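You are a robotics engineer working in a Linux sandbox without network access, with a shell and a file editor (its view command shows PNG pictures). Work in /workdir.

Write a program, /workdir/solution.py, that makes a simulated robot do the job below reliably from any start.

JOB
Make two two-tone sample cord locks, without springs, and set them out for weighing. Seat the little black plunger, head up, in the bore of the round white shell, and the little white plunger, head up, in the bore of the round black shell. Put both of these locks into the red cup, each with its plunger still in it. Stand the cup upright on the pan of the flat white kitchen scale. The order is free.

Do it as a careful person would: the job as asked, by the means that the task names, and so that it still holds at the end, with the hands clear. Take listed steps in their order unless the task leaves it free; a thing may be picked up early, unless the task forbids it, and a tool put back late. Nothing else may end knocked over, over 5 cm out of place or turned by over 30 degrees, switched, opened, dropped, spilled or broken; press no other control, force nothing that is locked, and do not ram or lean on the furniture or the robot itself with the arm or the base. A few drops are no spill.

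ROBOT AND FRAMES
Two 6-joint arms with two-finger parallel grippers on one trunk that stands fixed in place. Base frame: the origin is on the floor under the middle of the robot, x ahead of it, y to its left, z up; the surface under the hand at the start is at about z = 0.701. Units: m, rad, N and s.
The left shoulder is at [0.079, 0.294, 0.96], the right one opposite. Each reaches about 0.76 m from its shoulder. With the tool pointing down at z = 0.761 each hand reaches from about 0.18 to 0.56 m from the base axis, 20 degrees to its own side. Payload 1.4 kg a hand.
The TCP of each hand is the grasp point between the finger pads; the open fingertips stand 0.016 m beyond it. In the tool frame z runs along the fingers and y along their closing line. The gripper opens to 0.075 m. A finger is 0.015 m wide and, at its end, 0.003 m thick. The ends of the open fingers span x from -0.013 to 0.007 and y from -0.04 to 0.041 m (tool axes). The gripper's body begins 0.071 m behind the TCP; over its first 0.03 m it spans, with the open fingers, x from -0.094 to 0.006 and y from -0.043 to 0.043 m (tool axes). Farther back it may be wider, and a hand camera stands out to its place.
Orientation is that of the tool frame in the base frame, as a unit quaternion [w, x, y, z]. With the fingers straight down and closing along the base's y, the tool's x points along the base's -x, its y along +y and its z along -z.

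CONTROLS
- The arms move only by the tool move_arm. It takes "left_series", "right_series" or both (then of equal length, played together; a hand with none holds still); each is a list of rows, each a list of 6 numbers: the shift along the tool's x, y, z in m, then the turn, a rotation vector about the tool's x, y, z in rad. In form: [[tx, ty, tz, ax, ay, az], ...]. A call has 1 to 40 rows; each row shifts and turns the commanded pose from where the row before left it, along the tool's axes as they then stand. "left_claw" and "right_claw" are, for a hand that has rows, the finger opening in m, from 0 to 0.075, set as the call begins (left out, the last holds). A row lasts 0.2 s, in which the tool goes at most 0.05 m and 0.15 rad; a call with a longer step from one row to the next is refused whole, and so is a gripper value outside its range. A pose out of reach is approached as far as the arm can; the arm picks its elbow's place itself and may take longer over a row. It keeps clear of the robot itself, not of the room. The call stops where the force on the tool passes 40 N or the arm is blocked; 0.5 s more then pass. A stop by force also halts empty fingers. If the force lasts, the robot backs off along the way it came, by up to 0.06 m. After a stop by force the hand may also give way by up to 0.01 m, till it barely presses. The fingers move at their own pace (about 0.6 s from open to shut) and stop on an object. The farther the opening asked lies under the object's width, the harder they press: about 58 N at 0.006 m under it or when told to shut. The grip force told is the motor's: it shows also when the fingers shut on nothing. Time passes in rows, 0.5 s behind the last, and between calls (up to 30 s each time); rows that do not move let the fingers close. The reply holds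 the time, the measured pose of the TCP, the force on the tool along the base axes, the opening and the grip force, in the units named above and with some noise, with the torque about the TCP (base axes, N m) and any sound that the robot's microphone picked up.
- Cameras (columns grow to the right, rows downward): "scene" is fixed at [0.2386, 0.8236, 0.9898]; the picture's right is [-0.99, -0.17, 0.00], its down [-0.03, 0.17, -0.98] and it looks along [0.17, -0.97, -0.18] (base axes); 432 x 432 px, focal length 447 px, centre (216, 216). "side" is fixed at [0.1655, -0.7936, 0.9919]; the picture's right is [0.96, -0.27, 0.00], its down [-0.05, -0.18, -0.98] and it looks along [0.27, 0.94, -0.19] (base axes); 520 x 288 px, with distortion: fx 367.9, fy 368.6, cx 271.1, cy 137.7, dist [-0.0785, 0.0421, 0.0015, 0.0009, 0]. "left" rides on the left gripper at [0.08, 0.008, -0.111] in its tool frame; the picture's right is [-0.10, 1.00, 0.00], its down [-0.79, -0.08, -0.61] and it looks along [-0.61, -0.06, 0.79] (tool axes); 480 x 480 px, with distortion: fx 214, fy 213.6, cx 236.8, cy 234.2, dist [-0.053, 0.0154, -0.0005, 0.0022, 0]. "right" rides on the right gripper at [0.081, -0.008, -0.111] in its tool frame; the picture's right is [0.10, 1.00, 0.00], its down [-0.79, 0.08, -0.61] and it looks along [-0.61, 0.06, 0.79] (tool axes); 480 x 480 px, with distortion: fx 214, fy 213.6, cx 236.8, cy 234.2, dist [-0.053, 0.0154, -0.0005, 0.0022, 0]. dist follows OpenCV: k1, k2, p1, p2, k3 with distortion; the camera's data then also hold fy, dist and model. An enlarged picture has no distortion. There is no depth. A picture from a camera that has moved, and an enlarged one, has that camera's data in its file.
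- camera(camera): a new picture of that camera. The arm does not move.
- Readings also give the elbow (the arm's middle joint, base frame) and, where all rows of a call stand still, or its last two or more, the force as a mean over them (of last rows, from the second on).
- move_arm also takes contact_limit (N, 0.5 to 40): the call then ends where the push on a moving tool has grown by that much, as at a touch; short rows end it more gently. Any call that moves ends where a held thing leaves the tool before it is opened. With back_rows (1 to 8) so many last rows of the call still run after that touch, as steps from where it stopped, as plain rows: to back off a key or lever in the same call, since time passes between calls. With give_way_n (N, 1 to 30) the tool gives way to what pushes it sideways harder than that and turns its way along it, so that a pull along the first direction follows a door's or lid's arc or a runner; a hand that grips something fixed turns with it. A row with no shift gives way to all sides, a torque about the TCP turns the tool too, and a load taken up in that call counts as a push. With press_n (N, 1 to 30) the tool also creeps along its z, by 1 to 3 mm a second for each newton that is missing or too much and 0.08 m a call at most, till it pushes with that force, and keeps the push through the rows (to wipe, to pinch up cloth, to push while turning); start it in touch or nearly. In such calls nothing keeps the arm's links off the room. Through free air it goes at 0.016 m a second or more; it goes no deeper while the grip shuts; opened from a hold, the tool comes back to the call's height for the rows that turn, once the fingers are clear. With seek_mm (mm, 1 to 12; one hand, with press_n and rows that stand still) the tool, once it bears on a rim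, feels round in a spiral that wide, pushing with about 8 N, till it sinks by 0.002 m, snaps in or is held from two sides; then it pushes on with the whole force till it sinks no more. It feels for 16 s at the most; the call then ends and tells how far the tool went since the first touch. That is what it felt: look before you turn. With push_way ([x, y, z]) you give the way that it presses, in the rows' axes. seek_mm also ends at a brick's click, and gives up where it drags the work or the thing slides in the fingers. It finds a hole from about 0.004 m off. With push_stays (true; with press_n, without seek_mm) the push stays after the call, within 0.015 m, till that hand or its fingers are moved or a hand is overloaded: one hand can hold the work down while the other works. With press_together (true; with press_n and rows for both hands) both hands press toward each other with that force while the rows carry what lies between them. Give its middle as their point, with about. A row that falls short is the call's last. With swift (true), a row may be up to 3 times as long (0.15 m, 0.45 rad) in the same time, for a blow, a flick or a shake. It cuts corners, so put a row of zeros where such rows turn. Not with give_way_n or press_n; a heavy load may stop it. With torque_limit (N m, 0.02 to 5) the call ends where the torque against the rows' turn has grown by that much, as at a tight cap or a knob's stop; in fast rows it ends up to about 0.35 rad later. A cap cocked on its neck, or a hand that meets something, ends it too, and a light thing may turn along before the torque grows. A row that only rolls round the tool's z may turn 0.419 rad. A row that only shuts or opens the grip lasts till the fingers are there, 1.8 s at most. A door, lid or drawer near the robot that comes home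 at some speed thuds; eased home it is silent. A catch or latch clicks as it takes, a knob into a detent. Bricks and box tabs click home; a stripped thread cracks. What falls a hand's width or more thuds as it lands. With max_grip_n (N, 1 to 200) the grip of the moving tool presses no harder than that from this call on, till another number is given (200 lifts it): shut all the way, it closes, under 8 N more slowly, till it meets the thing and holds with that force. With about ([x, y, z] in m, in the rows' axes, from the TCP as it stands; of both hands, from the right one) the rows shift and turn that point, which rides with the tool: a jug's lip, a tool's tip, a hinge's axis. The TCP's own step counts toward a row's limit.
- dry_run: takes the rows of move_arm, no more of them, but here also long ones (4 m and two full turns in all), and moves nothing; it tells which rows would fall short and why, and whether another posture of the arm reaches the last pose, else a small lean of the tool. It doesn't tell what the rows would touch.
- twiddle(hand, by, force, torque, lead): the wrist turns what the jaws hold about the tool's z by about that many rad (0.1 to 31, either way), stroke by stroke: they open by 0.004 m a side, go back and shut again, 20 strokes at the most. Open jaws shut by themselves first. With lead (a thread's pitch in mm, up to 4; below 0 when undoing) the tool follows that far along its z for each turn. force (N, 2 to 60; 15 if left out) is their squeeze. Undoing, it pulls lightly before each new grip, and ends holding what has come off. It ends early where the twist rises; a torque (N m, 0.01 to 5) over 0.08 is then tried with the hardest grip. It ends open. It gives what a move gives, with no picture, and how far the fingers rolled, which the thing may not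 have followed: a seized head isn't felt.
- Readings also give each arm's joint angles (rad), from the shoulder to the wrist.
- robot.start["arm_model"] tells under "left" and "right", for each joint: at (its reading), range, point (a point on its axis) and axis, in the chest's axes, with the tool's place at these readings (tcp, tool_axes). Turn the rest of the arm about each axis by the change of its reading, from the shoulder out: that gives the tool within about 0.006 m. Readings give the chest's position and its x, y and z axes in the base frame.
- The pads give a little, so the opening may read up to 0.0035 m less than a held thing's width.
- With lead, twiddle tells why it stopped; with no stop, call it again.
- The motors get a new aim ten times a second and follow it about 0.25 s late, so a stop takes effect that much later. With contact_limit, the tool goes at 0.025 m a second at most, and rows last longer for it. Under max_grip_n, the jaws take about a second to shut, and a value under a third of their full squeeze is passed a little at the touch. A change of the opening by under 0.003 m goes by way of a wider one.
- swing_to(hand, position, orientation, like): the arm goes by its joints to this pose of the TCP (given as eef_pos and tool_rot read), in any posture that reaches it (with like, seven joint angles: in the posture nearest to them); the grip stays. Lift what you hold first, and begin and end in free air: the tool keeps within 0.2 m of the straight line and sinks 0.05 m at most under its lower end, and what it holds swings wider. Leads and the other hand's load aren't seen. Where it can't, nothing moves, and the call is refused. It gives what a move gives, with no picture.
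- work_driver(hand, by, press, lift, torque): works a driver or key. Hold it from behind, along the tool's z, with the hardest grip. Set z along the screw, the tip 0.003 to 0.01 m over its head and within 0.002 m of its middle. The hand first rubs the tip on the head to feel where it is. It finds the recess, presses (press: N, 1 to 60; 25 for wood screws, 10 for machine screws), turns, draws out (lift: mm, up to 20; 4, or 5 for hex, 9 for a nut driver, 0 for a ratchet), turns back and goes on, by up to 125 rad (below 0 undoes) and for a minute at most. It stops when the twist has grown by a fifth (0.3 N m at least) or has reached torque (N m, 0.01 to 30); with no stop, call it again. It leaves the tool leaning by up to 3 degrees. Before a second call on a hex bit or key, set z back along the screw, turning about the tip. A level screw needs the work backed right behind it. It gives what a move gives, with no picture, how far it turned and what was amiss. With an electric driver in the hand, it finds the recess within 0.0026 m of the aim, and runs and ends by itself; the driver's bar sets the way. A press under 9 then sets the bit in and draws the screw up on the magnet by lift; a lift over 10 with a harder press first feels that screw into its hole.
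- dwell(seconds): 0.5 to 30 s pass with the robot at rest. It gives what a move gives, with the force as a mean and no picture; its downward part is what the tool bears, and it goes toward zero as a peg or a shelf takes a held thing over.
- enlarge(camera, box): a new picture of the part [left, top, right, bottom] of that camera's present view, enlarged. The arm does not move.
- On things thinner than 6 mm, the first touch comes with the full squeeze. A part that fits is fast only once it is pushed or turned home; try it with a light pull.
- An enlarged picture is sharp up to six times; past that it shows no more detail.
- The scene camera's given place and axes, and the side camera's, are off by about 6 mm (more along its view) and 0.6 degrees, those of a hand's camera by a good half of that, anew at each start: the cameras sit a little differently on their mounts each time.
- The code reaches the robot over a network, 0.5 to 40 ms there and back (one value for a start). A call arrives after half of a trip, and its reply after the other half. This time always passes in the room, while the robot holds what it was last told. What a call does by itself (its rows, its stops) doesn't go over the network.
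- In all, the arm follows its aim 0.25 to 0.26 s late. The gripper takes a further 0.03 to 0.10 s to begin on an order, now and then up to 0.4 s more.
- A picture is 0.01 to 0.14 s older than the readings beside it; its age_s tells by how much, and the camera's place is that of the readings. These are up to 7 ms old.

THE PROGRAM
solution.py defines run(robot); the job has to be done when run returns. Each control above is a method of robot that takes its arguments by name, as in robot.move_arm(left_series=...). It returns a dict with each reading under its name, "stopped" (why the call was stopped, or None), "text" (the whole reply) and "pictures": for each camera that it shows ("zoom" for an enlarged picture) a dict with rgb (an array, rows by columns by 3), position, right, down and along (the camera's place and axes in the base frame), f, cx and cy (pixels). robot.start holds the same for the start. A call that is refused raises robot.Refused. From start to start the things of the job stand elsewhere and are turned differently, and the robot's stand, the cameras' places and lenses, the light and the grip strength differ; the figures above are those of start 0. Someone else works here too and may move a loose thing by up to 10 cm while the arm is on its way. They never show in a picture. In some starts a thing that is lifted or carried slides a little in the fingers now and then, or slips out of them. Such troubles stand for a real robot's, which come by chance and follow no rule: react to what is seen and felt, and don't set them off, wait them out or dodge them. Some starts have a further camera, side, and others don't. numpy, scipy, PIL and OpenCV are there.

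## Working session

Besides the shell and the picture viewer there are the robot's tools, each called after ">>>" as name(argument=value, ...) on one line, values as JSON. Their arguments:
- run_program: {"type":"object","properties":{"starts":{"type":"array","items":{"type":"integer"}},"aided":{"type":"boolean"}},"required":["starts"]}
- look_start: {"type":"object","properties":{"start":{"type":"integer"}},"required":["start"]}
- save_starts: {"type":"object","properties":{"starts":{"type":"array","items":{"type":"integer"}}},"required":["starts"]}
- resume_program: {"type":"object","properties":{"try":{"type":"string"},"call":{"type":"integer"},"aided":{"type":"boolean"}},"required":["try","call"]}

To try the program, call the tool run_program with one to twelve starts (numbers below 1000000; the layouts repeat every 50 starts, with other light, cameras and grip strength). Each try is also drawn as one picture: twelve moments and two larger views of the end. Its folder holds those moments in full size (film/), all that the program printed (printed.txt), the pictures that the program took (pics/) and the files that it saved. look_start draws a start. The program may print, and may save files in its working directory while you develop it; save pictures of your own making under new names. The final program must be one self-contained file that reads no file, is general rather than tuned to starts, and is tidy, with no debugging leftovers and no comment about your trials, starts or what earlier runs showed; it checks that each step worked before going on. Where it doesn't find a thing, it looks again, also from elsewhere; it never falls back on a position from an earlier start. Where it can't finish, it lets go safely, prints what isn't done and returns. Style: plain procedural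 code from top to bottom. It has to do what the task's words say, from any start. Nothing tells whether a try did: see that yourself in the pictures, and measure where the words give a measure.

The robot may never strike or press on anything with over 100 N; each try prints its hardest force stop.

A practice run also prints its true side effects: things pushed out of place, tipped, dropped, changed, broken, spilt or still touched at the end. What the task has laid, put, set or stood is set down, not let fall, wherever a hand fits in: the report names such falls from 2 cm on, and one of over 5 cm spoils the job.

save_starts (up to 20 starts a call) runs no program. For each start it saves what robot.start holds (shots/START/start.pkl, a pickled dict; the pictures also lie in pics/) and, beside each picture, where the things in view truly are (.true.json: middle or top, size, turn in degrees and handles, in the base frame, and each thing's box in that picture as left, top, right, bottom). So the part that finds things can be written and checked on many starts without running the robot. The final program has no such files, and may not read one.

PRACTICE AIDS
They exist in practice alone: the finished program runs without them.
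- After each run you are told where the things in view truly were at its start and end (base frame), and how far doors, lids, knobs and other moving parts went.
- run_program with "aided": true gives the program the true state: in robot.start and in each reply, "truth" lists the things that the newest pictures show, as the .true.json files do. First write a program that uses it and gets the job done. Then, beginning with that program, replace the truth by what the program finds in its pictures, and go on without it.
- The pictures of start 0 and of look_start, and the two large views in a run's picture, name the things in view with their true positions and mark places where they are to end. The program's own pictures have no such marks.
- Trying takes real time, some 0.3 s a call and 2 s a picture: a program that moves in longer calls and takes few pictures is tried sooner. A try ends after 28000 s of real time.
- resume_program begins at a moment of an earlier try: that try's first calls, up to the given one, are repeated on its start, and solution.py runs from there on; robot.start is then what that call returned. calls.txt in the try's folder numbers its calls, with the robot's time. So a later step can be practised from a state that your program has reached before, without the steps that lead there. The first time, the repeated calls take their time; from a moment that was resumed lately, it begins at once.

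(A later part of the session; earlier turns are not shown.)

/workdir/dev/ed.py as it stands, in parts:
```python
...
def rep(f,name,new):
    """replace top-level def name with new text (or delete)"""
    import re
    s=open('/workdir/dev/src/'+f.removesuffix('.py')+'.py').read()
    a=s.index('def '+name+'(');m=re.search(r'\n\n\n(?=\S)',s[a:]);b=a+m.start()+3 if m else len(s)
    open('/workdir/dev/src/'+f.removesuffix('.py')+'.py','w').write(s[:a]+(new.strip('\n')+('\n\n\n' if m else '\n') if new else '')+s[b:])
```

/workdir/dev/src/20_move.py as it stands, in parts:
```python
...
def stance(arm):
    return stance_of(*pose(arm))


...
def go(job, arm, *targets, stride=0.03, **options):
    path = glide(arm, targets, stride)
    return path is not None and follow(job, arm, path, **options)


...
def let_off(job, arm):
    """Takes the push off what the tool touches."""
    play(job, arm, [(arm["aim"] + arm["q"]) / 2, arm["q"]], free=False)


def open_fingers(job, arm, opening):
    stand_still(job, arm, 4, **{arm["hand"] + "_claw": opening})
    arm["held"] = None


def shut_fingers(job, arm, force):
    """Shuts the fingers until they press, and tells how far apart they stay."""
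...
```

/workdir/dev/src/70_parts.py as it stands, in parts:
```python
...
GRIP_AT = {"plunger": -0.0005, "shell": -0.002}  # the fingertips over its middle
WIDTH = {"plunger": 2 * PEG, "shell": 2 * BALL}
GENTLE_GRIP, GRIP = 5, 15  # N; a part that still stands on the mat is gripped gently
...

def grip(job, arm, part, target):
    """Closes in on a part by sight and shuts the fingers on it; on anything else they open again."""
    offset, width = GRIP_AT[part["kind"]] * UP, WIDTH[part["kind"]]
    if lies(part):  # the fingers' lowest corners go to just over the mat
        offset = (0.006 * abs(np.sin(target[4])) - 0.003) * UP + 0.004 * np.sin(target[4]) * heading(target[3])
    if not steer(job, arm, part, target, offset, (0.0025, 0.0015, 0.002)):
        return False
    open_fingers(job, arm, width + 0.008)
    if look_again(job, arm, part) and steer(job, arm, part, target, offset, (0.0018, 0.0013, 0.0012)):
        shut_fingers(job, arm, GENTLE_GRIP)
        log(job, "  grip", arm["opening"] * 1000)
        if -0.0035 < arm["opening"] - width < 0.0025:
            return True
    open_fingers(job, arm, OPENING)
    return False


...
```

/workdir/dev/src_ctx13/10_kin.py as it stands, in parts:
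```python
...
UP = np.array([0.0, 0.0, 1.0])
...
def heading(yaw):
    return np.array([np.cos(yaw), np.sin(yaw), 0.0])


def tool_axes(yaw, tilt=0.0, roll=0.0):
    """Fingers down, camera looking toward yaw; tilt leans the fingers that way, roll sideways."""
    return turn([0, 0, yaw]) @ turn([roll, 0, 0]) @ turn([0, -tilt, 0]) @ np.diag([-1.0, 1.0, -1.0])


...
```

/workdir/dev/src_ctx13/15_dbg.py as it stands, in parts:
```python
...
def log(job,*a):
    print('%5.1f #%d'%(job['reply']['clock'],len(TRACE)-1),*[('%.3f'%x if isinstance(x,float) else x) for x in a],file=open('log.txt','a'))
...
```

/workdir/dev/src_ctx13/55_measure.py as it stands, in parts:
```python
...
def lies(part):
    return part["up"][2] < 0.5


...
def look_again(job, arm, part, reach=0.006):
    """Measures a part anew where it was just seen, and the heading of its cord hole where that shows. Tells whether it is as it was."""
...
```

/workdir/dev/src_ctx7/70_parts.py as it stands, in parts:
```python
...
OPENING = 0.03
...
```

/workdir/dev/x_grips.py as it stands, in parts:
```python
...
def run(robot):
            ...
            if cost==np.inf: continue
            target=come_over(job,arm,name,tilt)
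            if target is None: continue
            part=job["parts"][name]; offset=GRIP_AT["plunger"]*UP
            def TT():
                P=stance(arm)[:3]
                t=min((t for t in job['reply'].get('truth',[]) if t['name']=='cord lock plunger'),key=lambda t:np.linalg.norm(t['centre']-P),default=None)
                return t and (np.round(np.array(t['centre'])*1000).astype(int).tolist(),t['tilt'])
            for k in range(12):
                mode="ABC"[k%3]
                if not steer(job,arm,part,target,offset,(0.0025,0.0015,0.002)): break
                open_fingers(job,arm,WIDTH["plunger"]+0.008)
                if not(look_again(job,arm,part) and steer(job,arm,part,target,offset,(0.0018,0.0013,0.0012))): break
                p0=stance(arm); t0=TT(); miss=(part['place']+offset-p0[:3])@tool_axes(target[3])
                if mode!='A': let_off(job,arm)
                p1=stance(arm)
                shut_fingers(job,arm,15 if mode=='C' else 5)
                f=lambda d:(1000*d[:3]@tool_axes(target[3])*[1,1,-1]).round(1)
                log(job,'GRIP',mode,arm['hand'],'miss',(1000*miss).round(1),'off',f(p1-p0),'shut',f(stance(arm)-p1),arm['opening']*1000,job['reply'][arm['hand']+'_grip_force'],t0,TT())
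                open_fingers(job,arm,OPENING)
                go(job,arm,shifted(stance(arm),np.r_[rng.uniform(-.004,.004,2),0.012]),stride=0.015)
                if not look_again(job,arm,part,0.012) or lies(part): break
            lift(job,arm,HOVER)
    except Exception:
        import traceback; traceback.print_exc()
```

```bash
cd /workdir; cp dev/clean_063.py solution.py; for m in A B C; do grep -H "GRIP $m" runs/075_*/log.txt | sed 's/runs.075_start//; s/.log.txt//; s/#[0-9]* GRIP//; s/  */ /g' | cut -c1-150; done
```

```text
0: 63.0 A left miss [-1.9 -0.2 0.3] off [ 0. 0. -0.] shut [ 0.4 -1.3 -0.3] 8.800 21.900 ([312, -17, 709], 0) ([312, -17, 709], 2)
0:103.6 A left miss [-2. -0.8 1.1] off [ 0. 0. -0.] shut [ 0.4 -0.5 -0.3] 8.600 33.400 ([313, -15, 709], 0) ([313, -14, 709], 1)
0:140.1 A left miss [-1.3 -0.3 -0.8] off [ 0. 0. -0.] shut [-3.6 -0.5 4.4] 9.000 6.000 ([314, -15, 709], 0) ([315, -15, 709], 3)
0:178.0 A left miss [-0.7 0.6 -0.4] off [ 0. 0. -0.] shut [-1.1 -0.1 1.3] 8.800 18.600 ([314, -16, 709], 0) ([314, -16, 709], 2)
0:223.7 A right miss [ 1.6 0.1 -0.7] off [ 0. 0. -0.] shut [ 1. -0. -1.2] 8.800 7.300 ([287, -134, 709], 0) ([287, -134, 709], 0)
0:256.0 A right miss [-0.5 -0.1 -0.2] off [ 0. 0. -0.] shut [0.6 0.2 2. ] 8.500 19.000 ([287, -134, 709], 0) ([287, -134, 709], 2)
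0:289.2 A right miss [-1.9 0.1 -1. ] off [ 0. 0. -0.] shut [0.3 0.4 1.1] 8.400 26.900 ([287, -134, 709], 0) ([287, -134, 709], 0)
0:321.8 A right miss [ 1.8 -0.2 -1.1] off [ 0. 0. -0.] shut [ 1.8 0.3 -0.6] 8.300 29.600 ([286, -136, 709], 0) ([286, -136, 709], 1)
35: 63.1 A right miss [-0.5 0.6 -0. ] off [ 0. 0. -0.] shut [-0.1 -0.3 -0. ] 8.400 36.800 ([337, -123, 709], 0) ([336, -124, 709], 0)
35: 96.8 A right miss [-0.1 -0.9 0.5] off [ 0. 0. -0.] shut [-0.7 0.3 0.1] 8.900 8.400 ([337, -123, 709], 0) ([338, -122, 709], 0)
35:127.7 A right miss [-0.2 1.1 -1.2] off [ 0. 0. -0.] shut [ 0. -0. -0.1] 8.900 19.700 ([337, -123, 709], 0) ([336, -124, 709], 1)
35:162.6 A right miss [ 0.3 -0.6 0.8] off [ 0. 0. -0.] shut [-0.5 -0.1 0. ] 8.400 36.600 ([337, -123, 709], 0) ([338, -123, 709], 0)
35:208.0 A right miss [-1.2 -0. -0.6] off [ 0. 0. -0.] shut [-1.2 -0.6 0.6] 8.900 22.100 ([311, -82, 709], 0) ([311, -82, 709], 1)
35:240.4 A right miss [-0.4 1.4 -0.8] off [ 0. 0. -0.] shut [-0.2 0.1 1.5] 8.900 17.500 ([312, -81, 709], 0) ([314, -80, 709], 0)
35:268.1 A right miss [-0.3 -0.2 -0.5] off [ 0. 0. -0.] shut [ 0.4 -0.1 0. ] 9.200 8.400 ([314, -80, 709], 0) ([313, -80, 709], 2)
35:299.4 A right miss [1.3 1.1 0.9] off [ 0. 0. -0.] shut [ 0.6 -0.1 -0.2] 9.200 8.300 ([315, -79, 709], 0) ([316, -79, 709], 0)
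36: 61.8 A left miss [-0.7 -0.7 0.8] off [ 0. 0. -0.] shut [-0.2 0.1 -1.1] 8.400 21.200 ([301, -19, 709], 0) ([302, -19, 709], 3)
36:105.8 A left miss [ 1.6 0.1 -0.8] off [ 0. 0. -0.] shut [-1.4 -0.3 0.9] 8.700 6.800 ([301, -19, 709], 0) ([301, -19, 709], 0)
36:146.6 A left miss [-0.4 0.6 0.6] off [ 0. 0. -0.] shut [-3.3 -0.1 2.8] 8.700 6.600 ([301, -19, 709], 0) ([301, -19, 709], 2)
36:186.5 A left miss [ 0.5 -0.3 0.4] off [ 0. 0. -0.] shut [-1.9 -0.2 -0.1] 8.700 6.700 ([302, -19, 709], 0) ([302, -19, 709], 2)
36:248.1 A right miss [1.3 0.6 0.3] off [ 0. 0. -0.] shut [-1.5 -0.9 1.6] 9.100 8.700 ([227, -116, 709], 0) ([228, -116, 709], 2)
36:278.3 A right miss [ 1.2 -0.1 -0.2] off [ 0. 0. -0.] shut [ 0.3 -1. -0. ] 9.100 3.600 ([228, -116, 709], 0) ([229, -117, 710], 2)
36:307.3 A right miss [ 1.5 0. -0. ] off [ 0. 0. -0.] shut [-2.5 -1.5 1.2] 8.400 35.200 ([231, -118, 709], 0) ([233, -117, 709], 1)
36:340.3 A right miss [-0.7 0.7 -0.6] off [ 0. 0. -0.] shut [-0.9 -0.8 1.8] 8.400 35.200 ([234, -117, 709], 0) ([235, -117, 709], 2)
5: 71.8 A right miss [ 1.6 -0.4 1.2] off [ 0. 0. -0.] shut [ 0.6 -0.4 -1.2] 9.000 9.200 ([394, -16, 709], 0) ([394, -16, 709], 2)
5:116.1 A right miss [-0.6 -0.1 -1.5] off [ 0. 0. -0.] shut [ 1.6 1.3 -1.1] 9.000 9.100 ([394, -16, 709], 0) ([394, -16, 709], 2)
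5:163.4 A right miss [-1.7 0.8 -1.2] off [ 0. 0. -0.] shut [-0.1 0.2 0.2] 9.000 8.800 ([394, -17, 709], 0) ([394, -17, 709], 5)
5:206.2 A right miss [ 0.7 -0.5 -0.7] off [ 0. 0. -0.] shut [-0. 0.1 0. ] 9.000 7.100 ([394, -16, 709], 0) ([394, -16, 709], 2)
5:247.8 A right miss [-0.3 -0.6 0.1] off [ 0. 0. -0.] shut [-2.9 0.2 1.7] 9.000 8.600 ([283, -115, 709], 0) ([283, -115, 709], 3)
5:279.0 A right miss [-0.2 0.8 0.6] off [ 0. 0. -0.] shut [-0.3 -0. 1.3] 8.600 20.500 ([283, -116, 709], 0) ([283, -116, 709], 1)
5:311.1 A right miss [0.6 0.4 1.5] off [ 0. 0. -0.] shut [-0.5 0.5 1.2] 8.600 24.600 ([286, -118, 706], 1) ([285, -119, 706], 5)
5:339.2 A right miss [-1.1 0.7 -0. ] off [ 0. 0. -0.] shut [-0.1 -0.6 1.7] 9.000 8.800 ([286, -121, 706], 1) ([285, -122, 706], 5)
714: 62.0 A right miss [-0.7 -0.9 -0.4] off [ 0. 0. -0.] shut [ 0.3 1.8 -1. ] 8.800 22.800 ([392, -95, 709], 0) ([390, -95, 709], 8)
714: 81.0 A right miss [-1.1 0.2 0.5] off [ 0. 0. -0.] shut [-0.4 0.4 2.5] 9.000 9.000 ([341, -51, 709], 0) ([341, -51, 710], 2)
714:115.2 A right miss [1. 0.3 0.3] off [ 0. 0. -0.] shut [-0.6 -0.5 0.5] 9.200 4.300 ([343, -51, 709], 0) ([343, -51, 709], 1)
714:150.6 A right miss [ 1.2 1. -1. ] off [ 0. 0. -0.] shut [ 0.8 0.5 -0.6] 8.500 29.400 ([342, -51, 709], 0) ([342, -52, 709], 2)
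714:184.6 A right miss [1. 0.3 0.3] off [ 0. 0. -0.] shut [ 0.1 -0.1 0. ] 8.700 18.700 ([342, -53, 709], 0) ([342, -53, 709], 1)
0: 75.4 B left miss [ 0.1 -0.9 0.5] off [-0.5 1. 0.2] shut [ 1.6 0.1 -0.2] 8.600 30.000 ([312, -17, 709], 0) ([312, -15, 709], 1)
0:115.8 B left miss [-0.9 -0.3 -0.9] off [ 3.6 0.1 -1.3] shut [-0.7 -0.4 0.1] 8.900 21.100 ([313, -14, 709], 0) ([313, -14, 709], 0)
0:152.7 B left miss [-0.2 -0. 1.1] off [ 0.2 -0.2 -0.1] shut [-0.9 0.1 0. ] 8.600 26.500 ([314, -16, 709], 0) ([314, -16, 709], 0)
0:190.0 B left miss [-0.8 0.1 0.4] off [ 0.2 -0.9 0.5] shut [0.5 0.2 0.5] 8.500 27.100 ([314, -16, 709], 0) ([314, -16, 709], 1)
0:236.3 B right miss [-1.2 0.4 0.8] off [-0.1 -0.1 0. ] shut [ 0.1 -0. 0.3] 8.400 28.900 ([287, -134, 709], 0) ([287, -134, 709], 3)
0:267.8 B right miss [-1.6 0.5 -0.3] off [-0.3 0.2 0.2] shut [ 0.1 -0. -0. ] 8.500 20.400 ([287, -134, 709], 0) ([287, -135, 709], 2)
0:301.5 B right miss [ 1. 1.1 -0.5] off [-0.2 -0.1 0.1] shut [ 0.4 0.2 -0.1] 8.500 20.600 ([287, -134, 709], 0) ([286, -136, 709], 1)
0:331.9 B right miss [-0.3 -0.2 0.3] off [-1.1 0.4 0.5] shut [ 0. 0. -0.] 8.600 9.600 ([286, -136, 709], 0) ([286, -136, 709], 1)
35: 75.7 B right miss [ 0.3 1. -1.2] off [-0.6 1.7 0.3] shut [ 0.2 0.3 -0.2] 8.400 37.000 ([336, -124, 709], 0) ([337, -123, 709], 0)
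35:109.1 B right miss [-0.4 -1.3 0.9] off [-0.1 -0.1 -0.1] shut [ 0. -0. 0.5] 8.900 26.800 ([338, -122, 709], 0) ([338, -122, 709], 5)
35:141.0 B right miss [0.2 0.1 0.4] off [-0.7 0.3 0.5] shut [0.5 0.2 0. ] 8.400 36.000 ([336, -124, 709], 0) ([336, -124, 709], 3)
35:174.2 B right miss [-0.3 0.4 -0.5] off [ 0.6 0.2 -0.4] shut [-0. -0. 0.] 8.600 19.900 ([338, -123, 709], 0) ([337, -123, 709], 1)
35:219.3 B right miss [-1.9 -1.2 -1.2] off [-1.3 -0.4 0.1] shut [-0.8 -0.5 1. ] 8.900 17.500 ([311, -82, 709], 0) ([311, -81, 710], 4)
35:250.7 B right miss [0.5 0.4 0.5] off [ 0.3 0.3 -0.1] shut [ 0.8 0.8 -0. ] 9.200 8.400 ([314, -80, 709], 0) ([313, -80, 709], 2)
35:279.1 B right miss [ 0.9 0.9 -0.6] off [-0.3 1.2 -0.5] shut [-1.1 -1. 0.7] 8.600 24.300 ([314, -80, 709], 0) ([315, -79, 709], 0)
35:312.1 B right miss [0.7 0.9 1.1] off [-1.1 -0.6 0.8] shut [ 0.2 -0.4 -0.1] 8.600 34.100 ([316, -79, 709], 0) ([317, -79, 709], 1)
36: 74.5 B left miss [-1.6 0.1 -0.3] off [-2.4 -0.3 -0.2] shut [ 1.4 0.6 -0.5] 8.700 9.100 ([301, -19, 709], 0) ([301, -19, 709], 0)
36:118.4 B left miss [ 1.4 0.5 -0.5] off [0.8 1.1 0.2] shut [-0.9 -0.7 0.2] 8.400 28.600 ([301, -19, 709], 0) ([302, -20, 709], 3)
36:158.0 B left miss [ 0.3 -1.4 -0.2] off [ 0.9 -0. -0.2] shut [ 0.3 -0.5 0. ] 8.400 30.000 ([301, -19, 709], 0) ([302, -19, 709], 3)
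36:197.9 B left miss [ 1.5 -0.7 0.2] off [ 1.4 -1.2 -0.7] shut [-0. -0.2 0. ] 8.400 31.300 ([302, -19, 709], 0) ([303, -18, 709], 3)
36:259.4 B right miss [ 1.2 -0.6 0.1] off [1.6 0.1 0.1] shut [-1.5 -0.3 0.3] 8.700 26.400 ([229, -116, 709], 0) ([228, -116, 709], 1)
36:288.0 B right miss [0.2 0.2 0.9] off [1.8 0.2 0.2] shut [-2. -0.8 0.4] 8.400 39.600 ([229, -117, 709], 0) ([230, -117, 709], 0)
36:318.5 B right miss [ 0.4 -0.2 0.2] off [-0.1 0.3 -0. ] shut [0.2 0.1 0.1] 8.700 21.600 ([233, -117, 709], 0) ([233, -116, 709], 0)
36:350.5 B right miss [-1.8 0.9 1.2] off [-0.6 -0.3 -0.6] shut [-1.2 -0.6 -0. ] 8.400 28.800 ([235, -117, 709], 0) ([237, -117, 709], 1)
5: 87.3 B right miss [ 1.1 -0.3 0.6] off [0.3 0.2 0.9] shut [-0.3 0. -0.3] 8.600 28.700 ([394, -16, 709], 0) ([394, -16, 709], 1)
5:133.8 B right miss [ 1.1 0.2 -0.4] off [-0.5 -0.8 -0.3] shut [1.7 0.1 0.5] 9.000 9.300 ([394, -16, 709], 0) ([394, -17, 709], 0)
5:178.0 B right miss [-0.2 -0.8 -0.1] off [-0.4 0.5 0.1] shut [ 0. 0. -0.] 9.000 9.100 ([394, -16, 709], 0) ([394, -16, 709], 4)
5:218.1 B right miss [-1. -0.2 -0.5] off [ 0.3 -0.1 -0.2] shut [-0.2 0.6 0. ] 8.200 39.400 ([394, -16, 709], 0) ([394, -16, 709], 1)
5:258.2 B right miss [ 0.1 -0.4 0.9] off [-0.7 -0.6 -0.7] shut [-0. 0.1 0. ] 8.600 25.200 ([283, -115, 709], 0) ([283, -114, 709], 1)
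5:288.7 B right miss [-1.7 0.7 -0.4] off [-0.5 0.5 0.5] shut [ 1.1 -2.6 0.6] 9.000 8.800 ([283, -116, 709], 0) ([286, -118, 706], 5)
5:320.7 B right miss [-0.6 -1.3 -1.1] off [-0.3 0.5 0.6] shut [ 1.4 -1. 0.2] 8.600 19.200 ([286, -119, 706], 1) ([285, -119, 706], 5)
5:349.3 B right miss [-2. 0.2 -0.2] off [-0.2 0.1 0. ] shut [-0.5 -0.4 0.8] 9.000 9.000 ([285, -122, 706], 1) ([285, -124, 706], 5)
714: 93.3 B right miss [1.1 1. 0.6] off [ 0.5 -0.5 0.4] shut [-0.4 -0.5 0.4] 8.500 32.200 ([341, -51, 709], 0) ([342, -51, 709], 1)
714:125.6 B right miss [-1.3 -0.7 -0.7] off [-0.2 -0.2 -0.1] shut [-0.2 -0.4 0.9] 8.500 24.500 ([343, -51, 709], 0) ([343, -52, 709], 2)
714:163.6 B right miss [ 1.8 -0.2 0.8] off [-0.4 0.2 -0.2] shut [ 0.1 -0.1 -0.7] 8.700 22.900 ([342, -52, 709], 0) ([342, -52, 709], 2)
714:196.1 B right miss [ 1.4 -0.6 -1.1] off [1.4 1.8 0.2] shut [-1.2 -0.6 0.7] 8.500 31.300 ([342, -53, 709], 0) ([341, -52, 709], 0)
0: 89.8 C left miss [ 1.5 -1.3 1.1] off [ 0.6 1.9 -0.9] shut [ 2.4 -0.2 -0.4] 9.100 10.000 ([312, -15, 709], 0) ([313, -15, 709], 3)
0:128.8 C left miss [-2. -0.6 0.5] off [ 0. 0.7 -0.6] shut [ 0.2 -0.5 -0.3] 9.000 13.900 ([313, -14, 709], 0) ([314, -15, 709], 2)
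0:166.3 C left miss [-0.4 -0. 0.6] off [-0.7 -0.1 0.8] shut [-0.2 -0.4 -0. ] 8.800 20.000 ([314, -16, 709], 0) ([314, -16, 709], 0)
0:246.5 C right miss [-0. -0.2 -0.8] off [1.9 0.1 0.3] shut [-0.1 -0. 0. ] 8.300 37.400 ([287, -134, 709], 0) ([287, -134, 709], 2)
0:280.1 C right miss [-1.7 0.4 0. ] off [ 1.5 -0.8 -0.8] shut [ 0.2 0.7 -0.1] 8.900 12.600 ([287, -134, 709], 0) ([287, -135, 709], 1)
0:311.8 C right miss [ 1.2 -0.9 1. ] off [-0.2 -0.2 0.6] shut [-0.4 0. -0.4] 8.300 37.100 ([286, -136, 709], 0) ([286, -135, 709], 4)
0:345.2 C right miss [0.6 0.2 0.8] off [-1. -0.5 0.4] shut [-0.1 -0.1 0.1] 8.500 17.800 ([286, -136, 709], 0) ([286, -136, 709], 0)
35: 87.2 C right miss [-0.4 -0.2 0. ] off [ 0.5 -0.1 0.2] shut [ 0.2 -0.2 0.2] 8.900 9.700 ([337, -123, 709], 0) ([337, -123, 709], 0)
35:119.3 C right miss [ 0.2 1. -1. ] off [-0.1 0.3 -0.5] shut [ 0.3 -1. 0.3] 8.400 33.100 ([338, -122, 709], 0) ([337, -123, 709], 1)
35:152.8 C right miss [ 0.1 -0.2 0.1] off [-0.7 0.4 0.2] shut [0.4 0.3 0. ] 8.900 9.700 ([336, -124, 709], 0) ([337, -123, 709], 1)
35:184.3 C right miss [-0.9 1.2 -0.5] off [ 0.8 -0.4 0.4] shut [-0.6 0.1 0.4] 8.400 29.000 ([337, -123, 709], 0) ([336, -124, 709], 1)
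35:229.7 C right miss [ 1.2 0.4 -0.1] off [ 0.2 -0.4 -0. ] shut [-0.2 -0.3 0.5] 8.900 16.900 ([311, -81, 709], 0) ([312, -81, 709], 2)
35:259.7 C right miss [ 1.5 -0.1 -1.1] off [ 0.7 0.6 -0. ] shut [-0.1 -0.1 0.1] 8.900 14.000 ([314, -80, 709], 0) ([313, -80, 709], 2)
35:288.1 C right miss [-0.3 -0.4 -0.3] off [ 0.6 -0.5 0. ] shut [ 0.4 -0.3 0. ] 8.900 18.300 ([315, -79, 709], 0) ([315, -79, 709], 2)
35:325.4 C right miss [-0.6 -0.1 -0. ] off [-1.2 -1.9 1.2] shut [-0.1 -0.1 0.3] 8.900 9.100 ([317, -79, 709], 0) ([318, -79, 709], 1)
36: 91.8 C left miss [-1.6 0.2 0. ] off [0.5 1.2 0.6] shut [ 0. -0.3 -0.1] 8.700 18.400 ([301, -19, 709], 0) ([301, -19, 709], 1)
36:133.7 C left miss [0.5 0.7 0.1] off [-0.1 -1.1 1. ] shut [-0.1 0.6 0.4] 8.700 11.400 ([301, -19, 709], 0) ([301, -19, 709], 3)
36:171.0 C left miss [ 0.3 -0.7 -0.8] off [-0.3 -0.5 0.1] shut [-1. -0.1 0.8] 8.700 10.400 ([302, -19, 709], 0) ([302, -19, 709], 2)
36:216.8 C left miss [0.4 0.3 1.3] off [-0.6 -1.2 -0.4] shut [0.3 0.5 0.3] 8.700 11.200 ([302, -19, 709], 0) ([302, -19, 709], 1)
36:268.9 C right miss [-0.1 -0.5 -0.3] off [0.4 0.1 0.3] shut [-1.1 -0.5 0.3] 8.400 38.200 ([228, -116, 709], 0) ([228, -116, 709], 0)
36:298.2 C right miss [1.8 0.5 0.1] off [-1.1 -0.9 -0.7] shut [-0.2 0. 0.2] 8.400 31.100 ([230, -117, 709], 0) ([231, -118, 709], 1)
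36:329.2 C right miss [-0.1 0.3 0.4] off [-0.5 -1.1 -0.1] shut [-0. 0. 0.2] 8.400 40.000 ([233, -116, 709], 0) ([233, -117, 709], 1)
36:361.2 C right miss [-1. -0.4 0.2] off [ 0.5 -0. 0.1] shut [-0.7 -0.4 -0.1] 8.700 10.800 ([237, -117, 709], 0) ([237, -117, 709], 1)
5:100.4 C right miss [-1.2 0.8 0.2] off [-2.4 0.4 -0.4] shut [ 0.3 -0. -0.4] 9.000 10.900 ([394, -16, 709], 0) ([394, -16, 709], 2)
5:151.4 C right miss [ 0.1 1.1 -1. ] off [ 0.1 -0.6 -0.1] shut [0.4 0.3 0.2] 8.600 36.000 ([394, -17, 709], 0) ([394, -17, 709], 5)
5:192.6 C right miss [ 0.8 -0.3 1. ] off [-1.5 0.3 -0.7] shut [ 0.7 0.2 -0. ] 8.600 12.000 ([394, -17, 709], 0) ([394, -16, 709], 1)
5:230.7 C right miss [1.1 0.2 0.4] off [-0.1 0. -0. ] shut [-1.1 0.5 1.1] 8.600 11.700 ([394, -16, 709], 0) ([394, -16, 709], 1)
5:269.1 C right miss [-0.3 0.7 -0.4] off [ 0.3 -0.3 -0.3] shut [ 1.2 0. -0.2] 8.600 35.400 ([282, -114, 709], 0) ([282, -115, 709], 2)
5:299.8 C right miss [-0.3 -0.1 -0.3] off [-0.9 0.4 -0.4] shut [ 0.8 -0.1 -0.2] 9.000 16.100 ([286, -118, 706], 1) ([285, -119, 706], 4)
5:329.6 C right miss [-0.4 -0.7 0.8] off [ 0.3 -0.4 0.9] shut [ 0.7 -1.8 0.3] 8.200 35.100 ([285, -119, 706], 1) ([286, -121, 706], 5)
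5:358.4 C right miss [-1. -0.1 -0.7] off [0.8 0.7 0.5] shut [-0.6 -0.2 0.4] 8.600 16.400 ([286, -124, 706], 1) ([286, -124, 706], 4)
714:104.8 C right miss [ 1.5 0.3 -0.1] off [ 0.4 0.1 -1. ] shut [ 0. -0.1 0. ] 9.000 11.000 ([342, -51, 709], 0) ([342, -51, 709], 0)
714:138.2 C right miss [-0.8 -0.6 0.6] off [-0.1 0.7 -0.5] shut [ 0.9 -0.1 0.5] 9.000 16.000 ([343, -52, 709], 0) ([342, -51, 709], 1)
714:176.4 C right miss [-0.6 0.3 -0.7] off [ 0.3 0.2 -0.4] shut [-0.1 -0. 0.3] 8.700 17.800 ([342, -52, 709], 0) ([341, -53, 709], 1)
714:208.4 C right miss [0.3 0.5 0.6] off [ 0.3 -1.6 -1.6] shut [-0.5 -1.5 0.9] 9.000 11.200 ([341, -52, 709], 0) ([344, -53, 709], 1)
```

```bash
cd /workdir; python3 - <<'E'
exec(open('dev/ed.py').read())
rep('70_parts','steer','''def is_at(arm, goal, yaw, slack):
    """Whether the fingertips are at a goal, within a slack ahead, sideways and in height."""
    miss = (goal - stance(arm)[:3]) @ tool_axes(yaw)
    return np.all(np.abs(miss) < slack)


def steer(job, arm, part, target, offset, slack):
    """Steers the open fingertips by sight to an offset from a part's middle."""
    for step in range(9):
        goal = part["place"] + offset
        log(job, "  miss", (goal - stance(arm)[:3]) @ tool_axes(target[3]) * 1000, part["up"] * 57, part["share"])
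        if is_at(arm, goal, target[3], np.array(slack) * (1 + 0.12 * step)):
            return True
        far = np.linalg.norm(goal - stance(arm)[:3]) > 0.02
        if not (go(job, arm, np.r_[goal + 0.008 * far * UP, target[3:]], stride=0.015) and look_again(job, arm, part, 0.008)):
            break
    return False


def straddle(job, arm, part, target, offset):
    """Brings the open fingers to rest with a part midway between them, since an uneven pinch drives it into the mat.

    The joints slide a little when the fingers move, so these are moved once before each check.
    """
    for attempt in range(7):
        slack = np.array([0.0023, 0.001, 0.0018]) * (1 + 0.12 * attempt)
        if not steer(job, arm, part, target, offset, slack):
            break
        open_fingers(job, arm, WIDTH[part["kind"]] + (0.0115 if attempt % 2 else 0.008))
        if not look_again(job, arm, part):
            break
        log(job, "  shaken", attempt, (part["place"] + offset - stance(arm)[:3]) @ tool_axes(target[3]) * 1000)
        if is_at(arm, part["place"] + offset, target[3], slack):
            return True
    return False
''')
rep('70_parts','grip','''def grip(job, arm, part, target):
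    """Closes in on a part by sight and shuts the fingers on it; on anything else they open again."""
    offset = GRIP_AT[part["kind"]] * UP
    if lies(part):  # the fingers' lowest corners go to just over the mat
        offset = (0.006 * abs(np.sin(target[4])) - 0.003) * UP + 0.004 * np.sin(target[4]) * heading(target[3])
    if straddle(job, arm, part, target, offset):
        shut_fingers(job, arm, GENTLE_GRIP)
        log(job, "  grip", arm["opening"] * 1000)
        if -0.0035 < arm["opening"] - WIDTH[part["kind"]] < 0.0025:
            return True
    open_fingers(job, arm, OPENING)
    return False
''')
s=open('dev/x_grips.py').read()
a=s.index("            for k in range(12):"); b=s.index("                p0=stance(arm)")
s=s[:a]+'''            for k in range(10):
                mode="DE"[k%2]; c0=job['reply']['clock']
                if not straddle(job,arm,part,target,offset): log(job,'GRIP FAILED'); break
'''+s[b:]
s=s.replace("                if mode!='A': let_off(job,arm)\n","").replace("15 if mode=='C' else 5","15 if mode=='E' else 5").replace("'off',f(p1-p0),","'t',round(job['reply']['clock']-c0),")
open('dev/x_grips2.py','w').write(s)
E
sed -n '/^def is_at/,/^def pick_up/p' dev/src/70_parts.py | head -70; dev/mk.sh dev/x_grips2.py
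```

```text
def is_at(arm, goal, yaw, slack):
    """Whether the fingertips are at a goal, within a slack ahead, sideways and in height."""
    miss = (goal - stance(arm)[:3]) @ tool_axes(yaw)
    return np.all(np.abs(miss) < slack)


def steer(job, arm, part, target, offset, slack):
    """Steers the open fingertips by sight to an offset from a part's middle."""
    for step in range(9):
        goal = part["place"] + offset
        log(job, "  miss", (goal - stance(arm)[:3]) @ tool_axes(target[3]) * 1000, part["up"] * 57, part["share"])
        if is_at(arm, goal, target[3], np.array(slack) * (1 + 0.12 * step)):
            return True
        far = np.linalg.norm(goal - stance(arm)[:3]) > 0.02
        if not (go(job, arm, np.r_[goal + 0.008 * far * UP, target[3:]], stride=0.015) and look_again(job, arm, part, 0.008)):
            break
    return False


def straddle(job, arm, part, target, offset):
    """Brings the open fingers to rest with a part midway between them, since an uneven pinch drives it into the mat.

    The joints slide a little when the fingers move, so these are moved once before each check.
    """
    for attempt in range(7):
        slack = np.array([0.0023, 0.001, 0.0018]) * (1 + 0.12 * attempt)
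        if not steer(job, arm, part, target, offset, slack):
            break
        open_fingers(job, arm, WIDTH[part["kind"]] + (0.0115 if attempt % 2 else 0.008))
        if not look_again(job, arm, part):
            break
        log(job, "  shaken", attempt, (part["place"] + offset - stance(arm)[:3]) @ tool_axes(target[3]) * 1000)
        if is_at(arm, part["place"] + offset, target[3], slack):
            return True
    return False


def grip(job, arm, part, target):
    """Closes in on a part by sight and shuts the fingers on it; on anything else they open again."""
    offset = GRIP_AT[part["kind"]] * UP
    if lies(part):  # the fingers' lowest corners go to just over the mat
        offset = (0.006 * abs(np.sin(target[4])) - 0.003) * UP + 0.004 * np.sin(target[4]) * heading(target[3])
    if straddle(job, arm, part, target, offset):
        shut_fingers(job, arm, GENTLE_GRIP)
        log(job, "  grip", arm["opening"] * 1000)
        if -0.0035 < arm["opening"] - WIDTH[part["kind"]] < 0.0025:
            return True
    open_fingers(job, arm, OPENING)
    return False


def pick_up(job, arm, name, tilt, extra=lambda yaw: 0.0):
```

>>> run_program(starts=[714,0,5,35,36,42], aided=true)

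```text
start 714: the program ran to its end; ended at 238 s after 240 calls; force stops 0; side effects: none; picture: runs/076_start714/film.png
truly, at the start (base frame, m): cord lock plunger middle [0.392, -0.095, 0.709], turned 44.0 degrees; shell bore top [0.328, 0.167, 0.702], turned -57.0 degrees; cord lock plunger middle [0.341, -0.051, 0.709], turned -107.0 degrees; shell bore top [0.255, 0.074, 0.702], turned -133.0 degrees; cord lock shell middle [0.255, 0.074, 0.709], turned -133.0 degrees; red cup for rejects middle [0.46, 0.14, 0.734], turned -90.0 degrees; cord lock shell middle [0.328, 0.167, 0.709], turned -57.0 degrees; kitchen scale pan top [0.658, 0.11, 0.719], turned -90.0 degrees; captive push button middle [0.459, 0.301, 0.724], slid to -0.0 (shut 0.0, open 0.003); cord lock middle [0.458, 0.279, 0.718], turned 20.0 degrees; cord lock middle [0.459, 0.301, 0.717], turned -157.0 degrees; cord lock middle [0.473, 0.259, 0.718], turned -3.0 degrees; cord lock middle [0.463, 0.326, 0.718], turned 151.0 degrees; cord lock middle [0.491, 0.259, 0.718], turned -14.0 degrees; cord lock middle [0.489, 0.298, 0.718], turned 122.0 degrees; cord lock middle [0.482, 0.324, 0.718], turned 180.0 degrees
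truly, at the end (base frame, m): cord lock plunger middle [0.383, -0.096, 0.706], turned 112.0 degrees; shell bore top [0.328, 0.167, 0.702], turned -57.0 degrees; cord lock plunger middle [0.343, -0.054, 0.709], turned -107.0 degrees; shell bore top [0.255, 0.074, 0.702], turned -133.0 degrees; cord lock shell middle [0.255, 0.074, 0.709], turned -133.0 degrees; red cup for rejects middle [0.46, 0.14, 0.734], turned -90.0 degrees; cord lock shell middle [0.328, 0.167, 0.709], turned -57.0 degrees; kitchen scale pan top [0.658, 0.11, 0.719], turned -90.0 degrees; small spring middle [0.394, -0.066, 0.703], turned -161.0 degrees; small spring middle [0.388, 0.025, 0.703], turned -76.0 degrees; plastic box middle [0.541, -0.15, 0.74], turned -57.0 degrees; kitchen scale tare button middle [0.554, 0.055, 0.72], slid to -0.0 (shut 0.0, open 0.002); captive push button middle [0.459, 0.301, 0.724], slid to -0.0 (shut 0.0, open 0.003); cord lock middle [0.463, 0.326, 0.718], turned 151.0 degrees; cord lock middle [0.477, 0.348, 0.718], turned -66.0 degrees; cord lock middle [0.459, 0.301, 0.717], turned -157.0 degrees
truly, parts that move: captive push button slides from 0 (shut) to 3 (open) mm: -0 at the start, -0 to -0 on the way, -0 at the end; kitchen scale tare button slides from 0 (shut) to 2 (open) mm: -0 at the start, -0 to -0 on the way, -0 at the end

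start 0: the program ran to its end; ended at 294 s after 303 calls; force stops 0; side effects: none; picture: runs/076_start0/film.png
truly, at the start (base frame, m): cord lock plunger middle [0.312, -0.017, 0.709], turned -18.0 degrees; shell bore top [0.344, 0.056, 0.702], turned -69.0 degrees; cord lock plunger middle [0.287, -0.134, 0.709], turned 135.0 degrees; shell bore top [0.244, 0.106, 0.702], turned -97.0 degrees; cord lock shell middle [0.244, 0.106, 0.709], turned -97.0 degrees; red cup for rejects middle [0.46, 0.14, 0.734], turned -90.0 degrees; cord lock shell middle [0.344, 0.056, 0.709], turned -69.0 degrees; kitchen scale pan top [0.658, 0.11, 0.719], turned -90.0 degrees; cord lock middle [0.458, 0.279, 0.718], turned 20.0 degrees; cord lock middle [0.473, 0.259, 0.718], turned -3.0 degrees; captive push button middle [0.459, 0.301, 0.724], slid to -0.0 (shut 0.0, open 0.003); cord lock middle [0.491, 0.259, 0.718], turned -14.0 degrees; cord lock middle [0.459, 0.301, 0.717], turned -157.0 degrees; captive push button middle [0.493, 0.266, 0.716], slid to -0.0 (shut 0.0, open 0.003); cord lock middle [0.489, 0.298, 0.718], turned 122.0 degrees; cord lock middle [0.463, 0.326, 0.718], turned 151.0 degrees
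truly, at the end (base frame, m): cord lock plunger middle [0.314, -0.017, 0.709], turned -21.0 degrees; shell bore top [0.344, 0.056, 0.702], turned -69.0 degrees; cord lock plunger middle [0.286, -0.134, 0.709], turned 136.0 degrees; shell bore top [0.244, 0.106, 0.702], turned -97.0 degrees; cord lock shell middle [0.244, 0.106, 0.709], turned -97.0 degrees; red cup for rejects middle [0.46, 0.14, 0.734], turned -90.0 degrees; cord lock shell middle [0.344, 0.056, 0.709], turned -69.0 degrees; kitchen scale pan top [0.658, 0.11, 0.719], turned -90.0 degrees; plastic box middle [0.541, -0.15, 0.74], turned -57.0 degrees; captive push button middle [0.459, 0.301, 0.724], slid to -0.0 (shut 0.0, open 0.003); cord lock middle [0.463, 0.326, 0.718], turned 151.0 degrees; cord lock middle [0.477, 0.348, 0.718], turned -66.0 degrees; cord lock middle [0.459, 0.301, 0.717], turned -157.0 degrees; cord lock middle [0.458, 0.279, 0.718], turned 20.0 degrees; cord lock middle [0.482, 0.324, 0.718], turned 180.0 degrees; captive push button middle [0.5, 0.333, 0.724], slid to -0.0 (shut 0.0, open 0.003)
truly, parts that move: captive push button slides from 0 (shut) to 3 (open) mm: -0 at the start, -0 to -0 on the way, -0 at the end; kitchen scale tare button slides from 0 (shut) to 2 (open) mm: -0 at the start, -0 to -0 on the way, -0 at the end

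start 5: the program ran to its end; ended at 343 s after 365 calls; force stops 0; side effects: none; picture: runs/076_start5/film.png
truly, at the start (base frame, m): cord lock plunger middle [0.394, -0.016, 0.709], turned 123.0 degrees; shell bore top [0.289, 0.236, 0.702], turned -1.0 degrees; cord lock plunger middle [0.283, -0.115, 0.709], turned -14.0 degrees; shell bore top [0.269, 0.084, 0.702], turned 10.0 degrees; cord lock shell middle [0.269, 0.084, 0.709], turned 10.0 degrees; red cup for rejects middle [0.428, 0.148, 0.734], turned 95.0 degrees; cord lock shell middle [0.289, 0.236, 0.709], turned -1.0 degrees; kitchen scale pan top [0.658, 0.11, 0.719], turned -90.0 degrees; captive push button middle [0.459, 0.3, 0.724], slid to -0.0 (shut 0.0, open 0.003); cord lock middle [0.458, 0.279, 0.718], turned 20.0 degrees; cord lock middle [0.459, 0.3, 0.717], turned -157.0 degrees; cord lock middle [0.463, 0.326, 0.718], turned 151.0 degrees; cord lock middle [0.473, 0.259, 0.718], turned -3.0 degrees; captive push button middle [0.472, 0.267, 0.716], slid to -0.0 (shut 0.0, open 0.003); cord lock middle [0.477, 0.348, 0.718], turned -66.0 degrees; cord lock middle [0.482, 0.324, 0.718], turned 180.0 degrees
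truly, at the end (base frame, m): cord lock plunger middle [0.395, -0.017, 0.709], turned 122.0 degrees; shell bore top [0.289, 0.236, 0.702], turned -1.0 degrees; cord lock plunger middle [0.283, -0.116, 0.709], turned -15.0 degrees; shell bore top [0.269, 0.084, 0.702], turned 10.0 degrees; cord lock shell middle [0.269, 0.084, 0.709], turned 10.0 degrees; red cup for rejects middle [0.428, 0.148, 0.734], turned 95.0 degrees; cord lock shell middle [0.289, 0.236, 0.709], turned -1.0 degrees; kitchen scale pan top [0.658, 0.11, 0.719], turned -90.0 degrees; plastic box middle [0.541, -0.15, 0.74], turned -57.0 degrees; captive push button middle [0.459, 0.3, 0.724], slid to -0.0 (shut 0.0, open 0.003); cord lock middle [0.463, 0.326, 0.718], turned 151.0 degrees; cord lock middle [0.477, 0.348, 0.718], turned -66.0 degrees; cord lock middle [0.459, 0.3, 0.717], turned -157.0 degrees; captive push button middle [0.483, 0.353, 0.716], slid to -0.0 (shut 0.0, open 0.003); captive push button middle [0.48, 0.331, 0.716], slid to -0.0 (shut 0.0, open 0.003); cord lock middle [0.482, 0.324, 0.718], turned 180.0 degrees
truly, parts that move: captive push button slides from 0 (shut) to 3 (open) mm: -0 at the start, -0 to -0 on the way, -0 at the end; kitchen scale tare button slides from 0 (shut) to 2 (open) mm: -0 at the start, -0 to -0 on the way, -0 at the end

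start 35: the program ran to its end; ended at 258 s after 259 calls; force stops 0; side effects: none; picture: runs/076_start35/film.png
truly, at the start (base frame, m): cord lock plunger middle [0.337, -0.123, 0.709], turned 119.0 degrees; shell bore top [0.388, 0.296, 0.702], turned 12.0 degrees; cord lock plunger middle [0.311, -0.082, 0.709], turned 119.0 degrees; shell bore top [0.352, 0.05, 0.702], turned -35.0 degrees; cord lock shell middle [0.352, 0.05, 0.709], turned -35.0 degrees; red cup for rejects middle [0.51, 0.14, 0.734], turned -90.0 degrees; cord lock shell middle [0.388, 0.296, 0.709], turned 12.0 degrees; kitchen scale pan top [0.708, 0.11, 0.719], turned -90.0 degrees; captive push button middle [0.509, 0.3, 0.724], slid to -0.0 (shut 0.0, open 0.003); cord lock middle [0.508, 0.279, 0.718], turned 20.0 degrees; cord lock middle [0.523, 0.259, 0.718], turned -3.0 degrees; cord lock middle [0.509, 0.3, 0.717], turned -157.0 degrees; cord lock middle [0.513, 0.326, 0.718], turned 151.0 degrees; cord lock middle [0.541, 0.259, 0.718], turned -14.0 degrees; cord lock middle [0.539, 0.298, 0.718], turned 122.0 degrees; cord lock middle [0.532, 0.324, 0.718], turned 180.0 degrees
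truly, at the end (base frame, m): cord lock plunger middle [0.337, -0.124, 0.709], turned 120.0 degrees; shell bore top [0.388, 0.296, 0.702], turned 12.0 degrees; cord lock plunger middle [0.32, -0.076, 0.706], turned 123.0 degrees; shell bore top [0.352, 0.05, 0.702], turned -35.0 degrees; cord lock shell middle [0.352, 0.05, 0.709], turned -35.0 degrees; red cup for rejects middle [0.51, 0.14, 0.734], turned -90.0 degrees; cord lock shell middle [0.388, 0.296, 0.709], turned 12.0 degrees; kitchen scale pan top [0.708, 0.11, 0.719], turned -90.0 degrees; small spring middle [0.444, -0.066, 0.703], turned -161.0 degrees; small spring middle [0.453, -0.069, 0.703], turned -159.0 degrees; small spring middle [0.474, -0.04, 0.703], turned -90.0 degrees; small spring middle [0.504, -0.028, 0.703], turned 122.0 degrees; small spring middle [0.502, -0.01, 0.703], turned -179.0 degrees; small spring middle [0.509, -0.021, 0.703], turned 46.0 degrees; small spring middle [0.509, -0.001, 0.703], turned -67.0 degrees; small spring middle [0.518, -0.023, 0.703], turned -5.0 degrees
truly, parts that move: captive push button slides from 0 (shut) to 3 (open) mm: -0 at the start, -0 to -0 on the way, -0 at the end; kitchen scale tare button slides from 0 (shut) to 2 (open) mm: -0 at the start, -0 to -0 on the way, -0 at the end

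start 36: the program ran to its end; ended at 323 s after 324 calls; force stops 0; side effects: none; picture: runs/076_start36/film.png
truly, at the start (base frame, m): cord lock plunger middle [0.301, -0.019, 0.709], turned 45.0 degrees; shell bore top [0.34, 0.072, 0.702], turned -59.0 degrees; cord lock plunger middle [0.227, -0.116, 0.709], turned 89.0 degrees; shell bore top [0.385, -0.024, 0.702], turned 132.0 degrees; cord lock shell middle [0.385, -0.024, 0.709], turned 132.0 degrees; red cup for rejects middle [0.46, 0.14, 0.734], turned -90.0 degrees; cord lock shell middle [0.34, 0.072, 0.709], turned -59.0 degrees; kitchen scale pan top [0.658, 0.11, 0.719], turned -90.0 degrees; cord lock middle [0.458, 0.279, 0.718], turned 20.0 degrees; captive push button middle [0.459, 0.3, 0.724], slid to -0.0 (shut 0.0, open 0.003); cord lock middle [0.473, 0.259, 0.718], turned -3.0 degrees; cord lock middle [0.459, 0.3, 0.717], turned -157.0 degrees; cord lock middle [0.491, 0.259, 0.718], turned -14.0 degrees; cord lock middle [0.463, 0.326, 0.718], turned 151.0 degrees; cord lock middle [0.489, 0.298, 0.718], turned 122.0 degrees; cord lock middle [0.482, 0.324, 0.718], turned 180.0 degrees
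truly, at the end (base frame, m): cord lock plunger middle [0.302, -0.02, 0.709], turned 46.0 degrees; shell bore top [0.34, 0.072, 0.702], turned -59.0 degrees; cord lock plunger middle [0.231, -0.117, 0.709], turned 88.0 degrees; shell bore top [0.385, -0.024, 0.702], turned 132.0 degrees; cord lock shell middle [0.385, -0.024, 0.709], turned 132.0 degrees; red cup for rejects middle [0.46, 0.14, 0.734], turned -90.0 degrees; cord lock shell middle [0.34, 0.072, 0.709], turned -59.0 degrees; kitchen scale pan top [0.658, 0.11, 0.719], turned -90.0 degrees; small spring middle [0.466, -0.007, 0.703], turned -13.0 degrees; small spring middle [0.489, -0.019, 0.703], turned 167.0 degrees; captive push button middle [0.459, 0.3, 0.724], slid to -0.0 (shut 0.0, open 0.003); cord lock middle [0.463, 0.326, 0.718], turned 151.0 degrees; cord lock middle [0.477, 0.348, 0.718], turned -66.0 degrees; cord lock middle [0.459, 0.3, 0.717], turned -157.0 degrees; plastic box middle [0.541, -0.15, 0.74], turned -57.0 degrees; cord lock middle [0.458, 0.279, 0.718], turned 20.0 degrees
truly, parts that move: captive push button slides from 0 (shut) to 3 (open) mm: -0 at the start, -0 to -0 on the way, -0 at the end; kitchen scale tare button slides from 0 (shut) to 2 (open) mm: -0 at the start, -0 to -0 on the way, -0 at the end

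start 42: the program ran to its end; ended at 212 s after 210 calls; force stops 0; side effects: none; picture: runs/076_start42/film.png
truly, at the start (base frame, m): cord lock plunger middle [0.201, -0.002, 0.709], turned -33.0 degrees; shell bore top [0.287, 0.227, 0.702], turned 44.0 degrees; cord lock plunger middle [0.331, -0.147, 0.709], turned -132.0 degrees; shell bore top [0.288, 0.028, 0.702], turned 22.0 degrees; cord lock shell middle [0.288, 0.028, 0.709], turned 22.0 degrees; red cup for rejects middle [0.364, 0.099, 0.734], turned -180.0 degrees; cord lock shell middle [0.287, 0.227, 0.709], turned 44.0 degrees; kitchen scale pan top [0.608, 0.06, 0.719], turned -90.0 degrees; captive push button middle [0.409, 0.25, 0.724], slid to -0.0 (shut 0.0, open 0.003); cord lock middle [0.408, 0.229, 0.718], turned 20.0 degrees; cord lock middle [0.409, 0.25, 0.717], turned -157.0 degrees; cord lock middle [0.413, 0.276, 0.718], turned 151.0 degrees; cord lock middle [0.423, 0.209, 0.718], turned -3.0 degrees; captive push button middle [0.422, 0.217, 0.716], slid to -0.0 (shut 0.0, open 0.003); cord lock middle [0.427, 0.298, 0.718], turned -66.0 degrees; cord lock middle [0.432, 0.274, 0.718], turned 180.0 degrees
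truly, at the end (base frame, m): cord lock plunger middle [0.201, -0.002, 0.709], turned -33.0 degrees; shell bore top [0.287, 0.227, 0.702], turned 44.0 degrees; cord lock plunger middle [0.328, -0.149, 0.709], turned -132.0 degrees; shell bore top [0.288, 0.028, 0.702], turned 22.0 degrees; cord lock shell middle [0.288, 0.028, 0.709], turned 22.0 degrees; red cup for rejects middle [0.364, 0.099, 0.734], turned -180.0 degrees; cord lock shell middle [0.287, 0.227, 0.709], turned 44.0 degrees; kitchen scale pan top [0.608, 0.06, 0.719], turned -90.0 degrees; small spring middle [0.344, -0.116, 0.703], turned -161.0 degrees; small spring middle [0.353, -0.119, 0.703], turned -159.0 degrees; small spring middle [0.374, -0.09, 0.703], turned -90.0 degrees; small spring middle [0.404, -0.078, 0.703], turned 122.0 degrees; small spring middle [0.409, -0.071, 0.703], turned 46.0 degrees; small spring middle [0.402, -0.06, 0.703], turned -179.0 degrees; small spring middle [0.418, -0.073, 0.703], turned -5.0 degrees; small spring middle [0.364, -0.034, 0.703], turned 114.0 degrees
truly, parts that move: captive push button slides from 0 (shut) to 3 (open) mm: -0 at the start, -0 to -0 on the way, -0 at the end; kitchen scale tare button slides from 0 (shut) to 2 (open) mm: -0 at the start, -0 to -0 on the way, -0 at the end
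```

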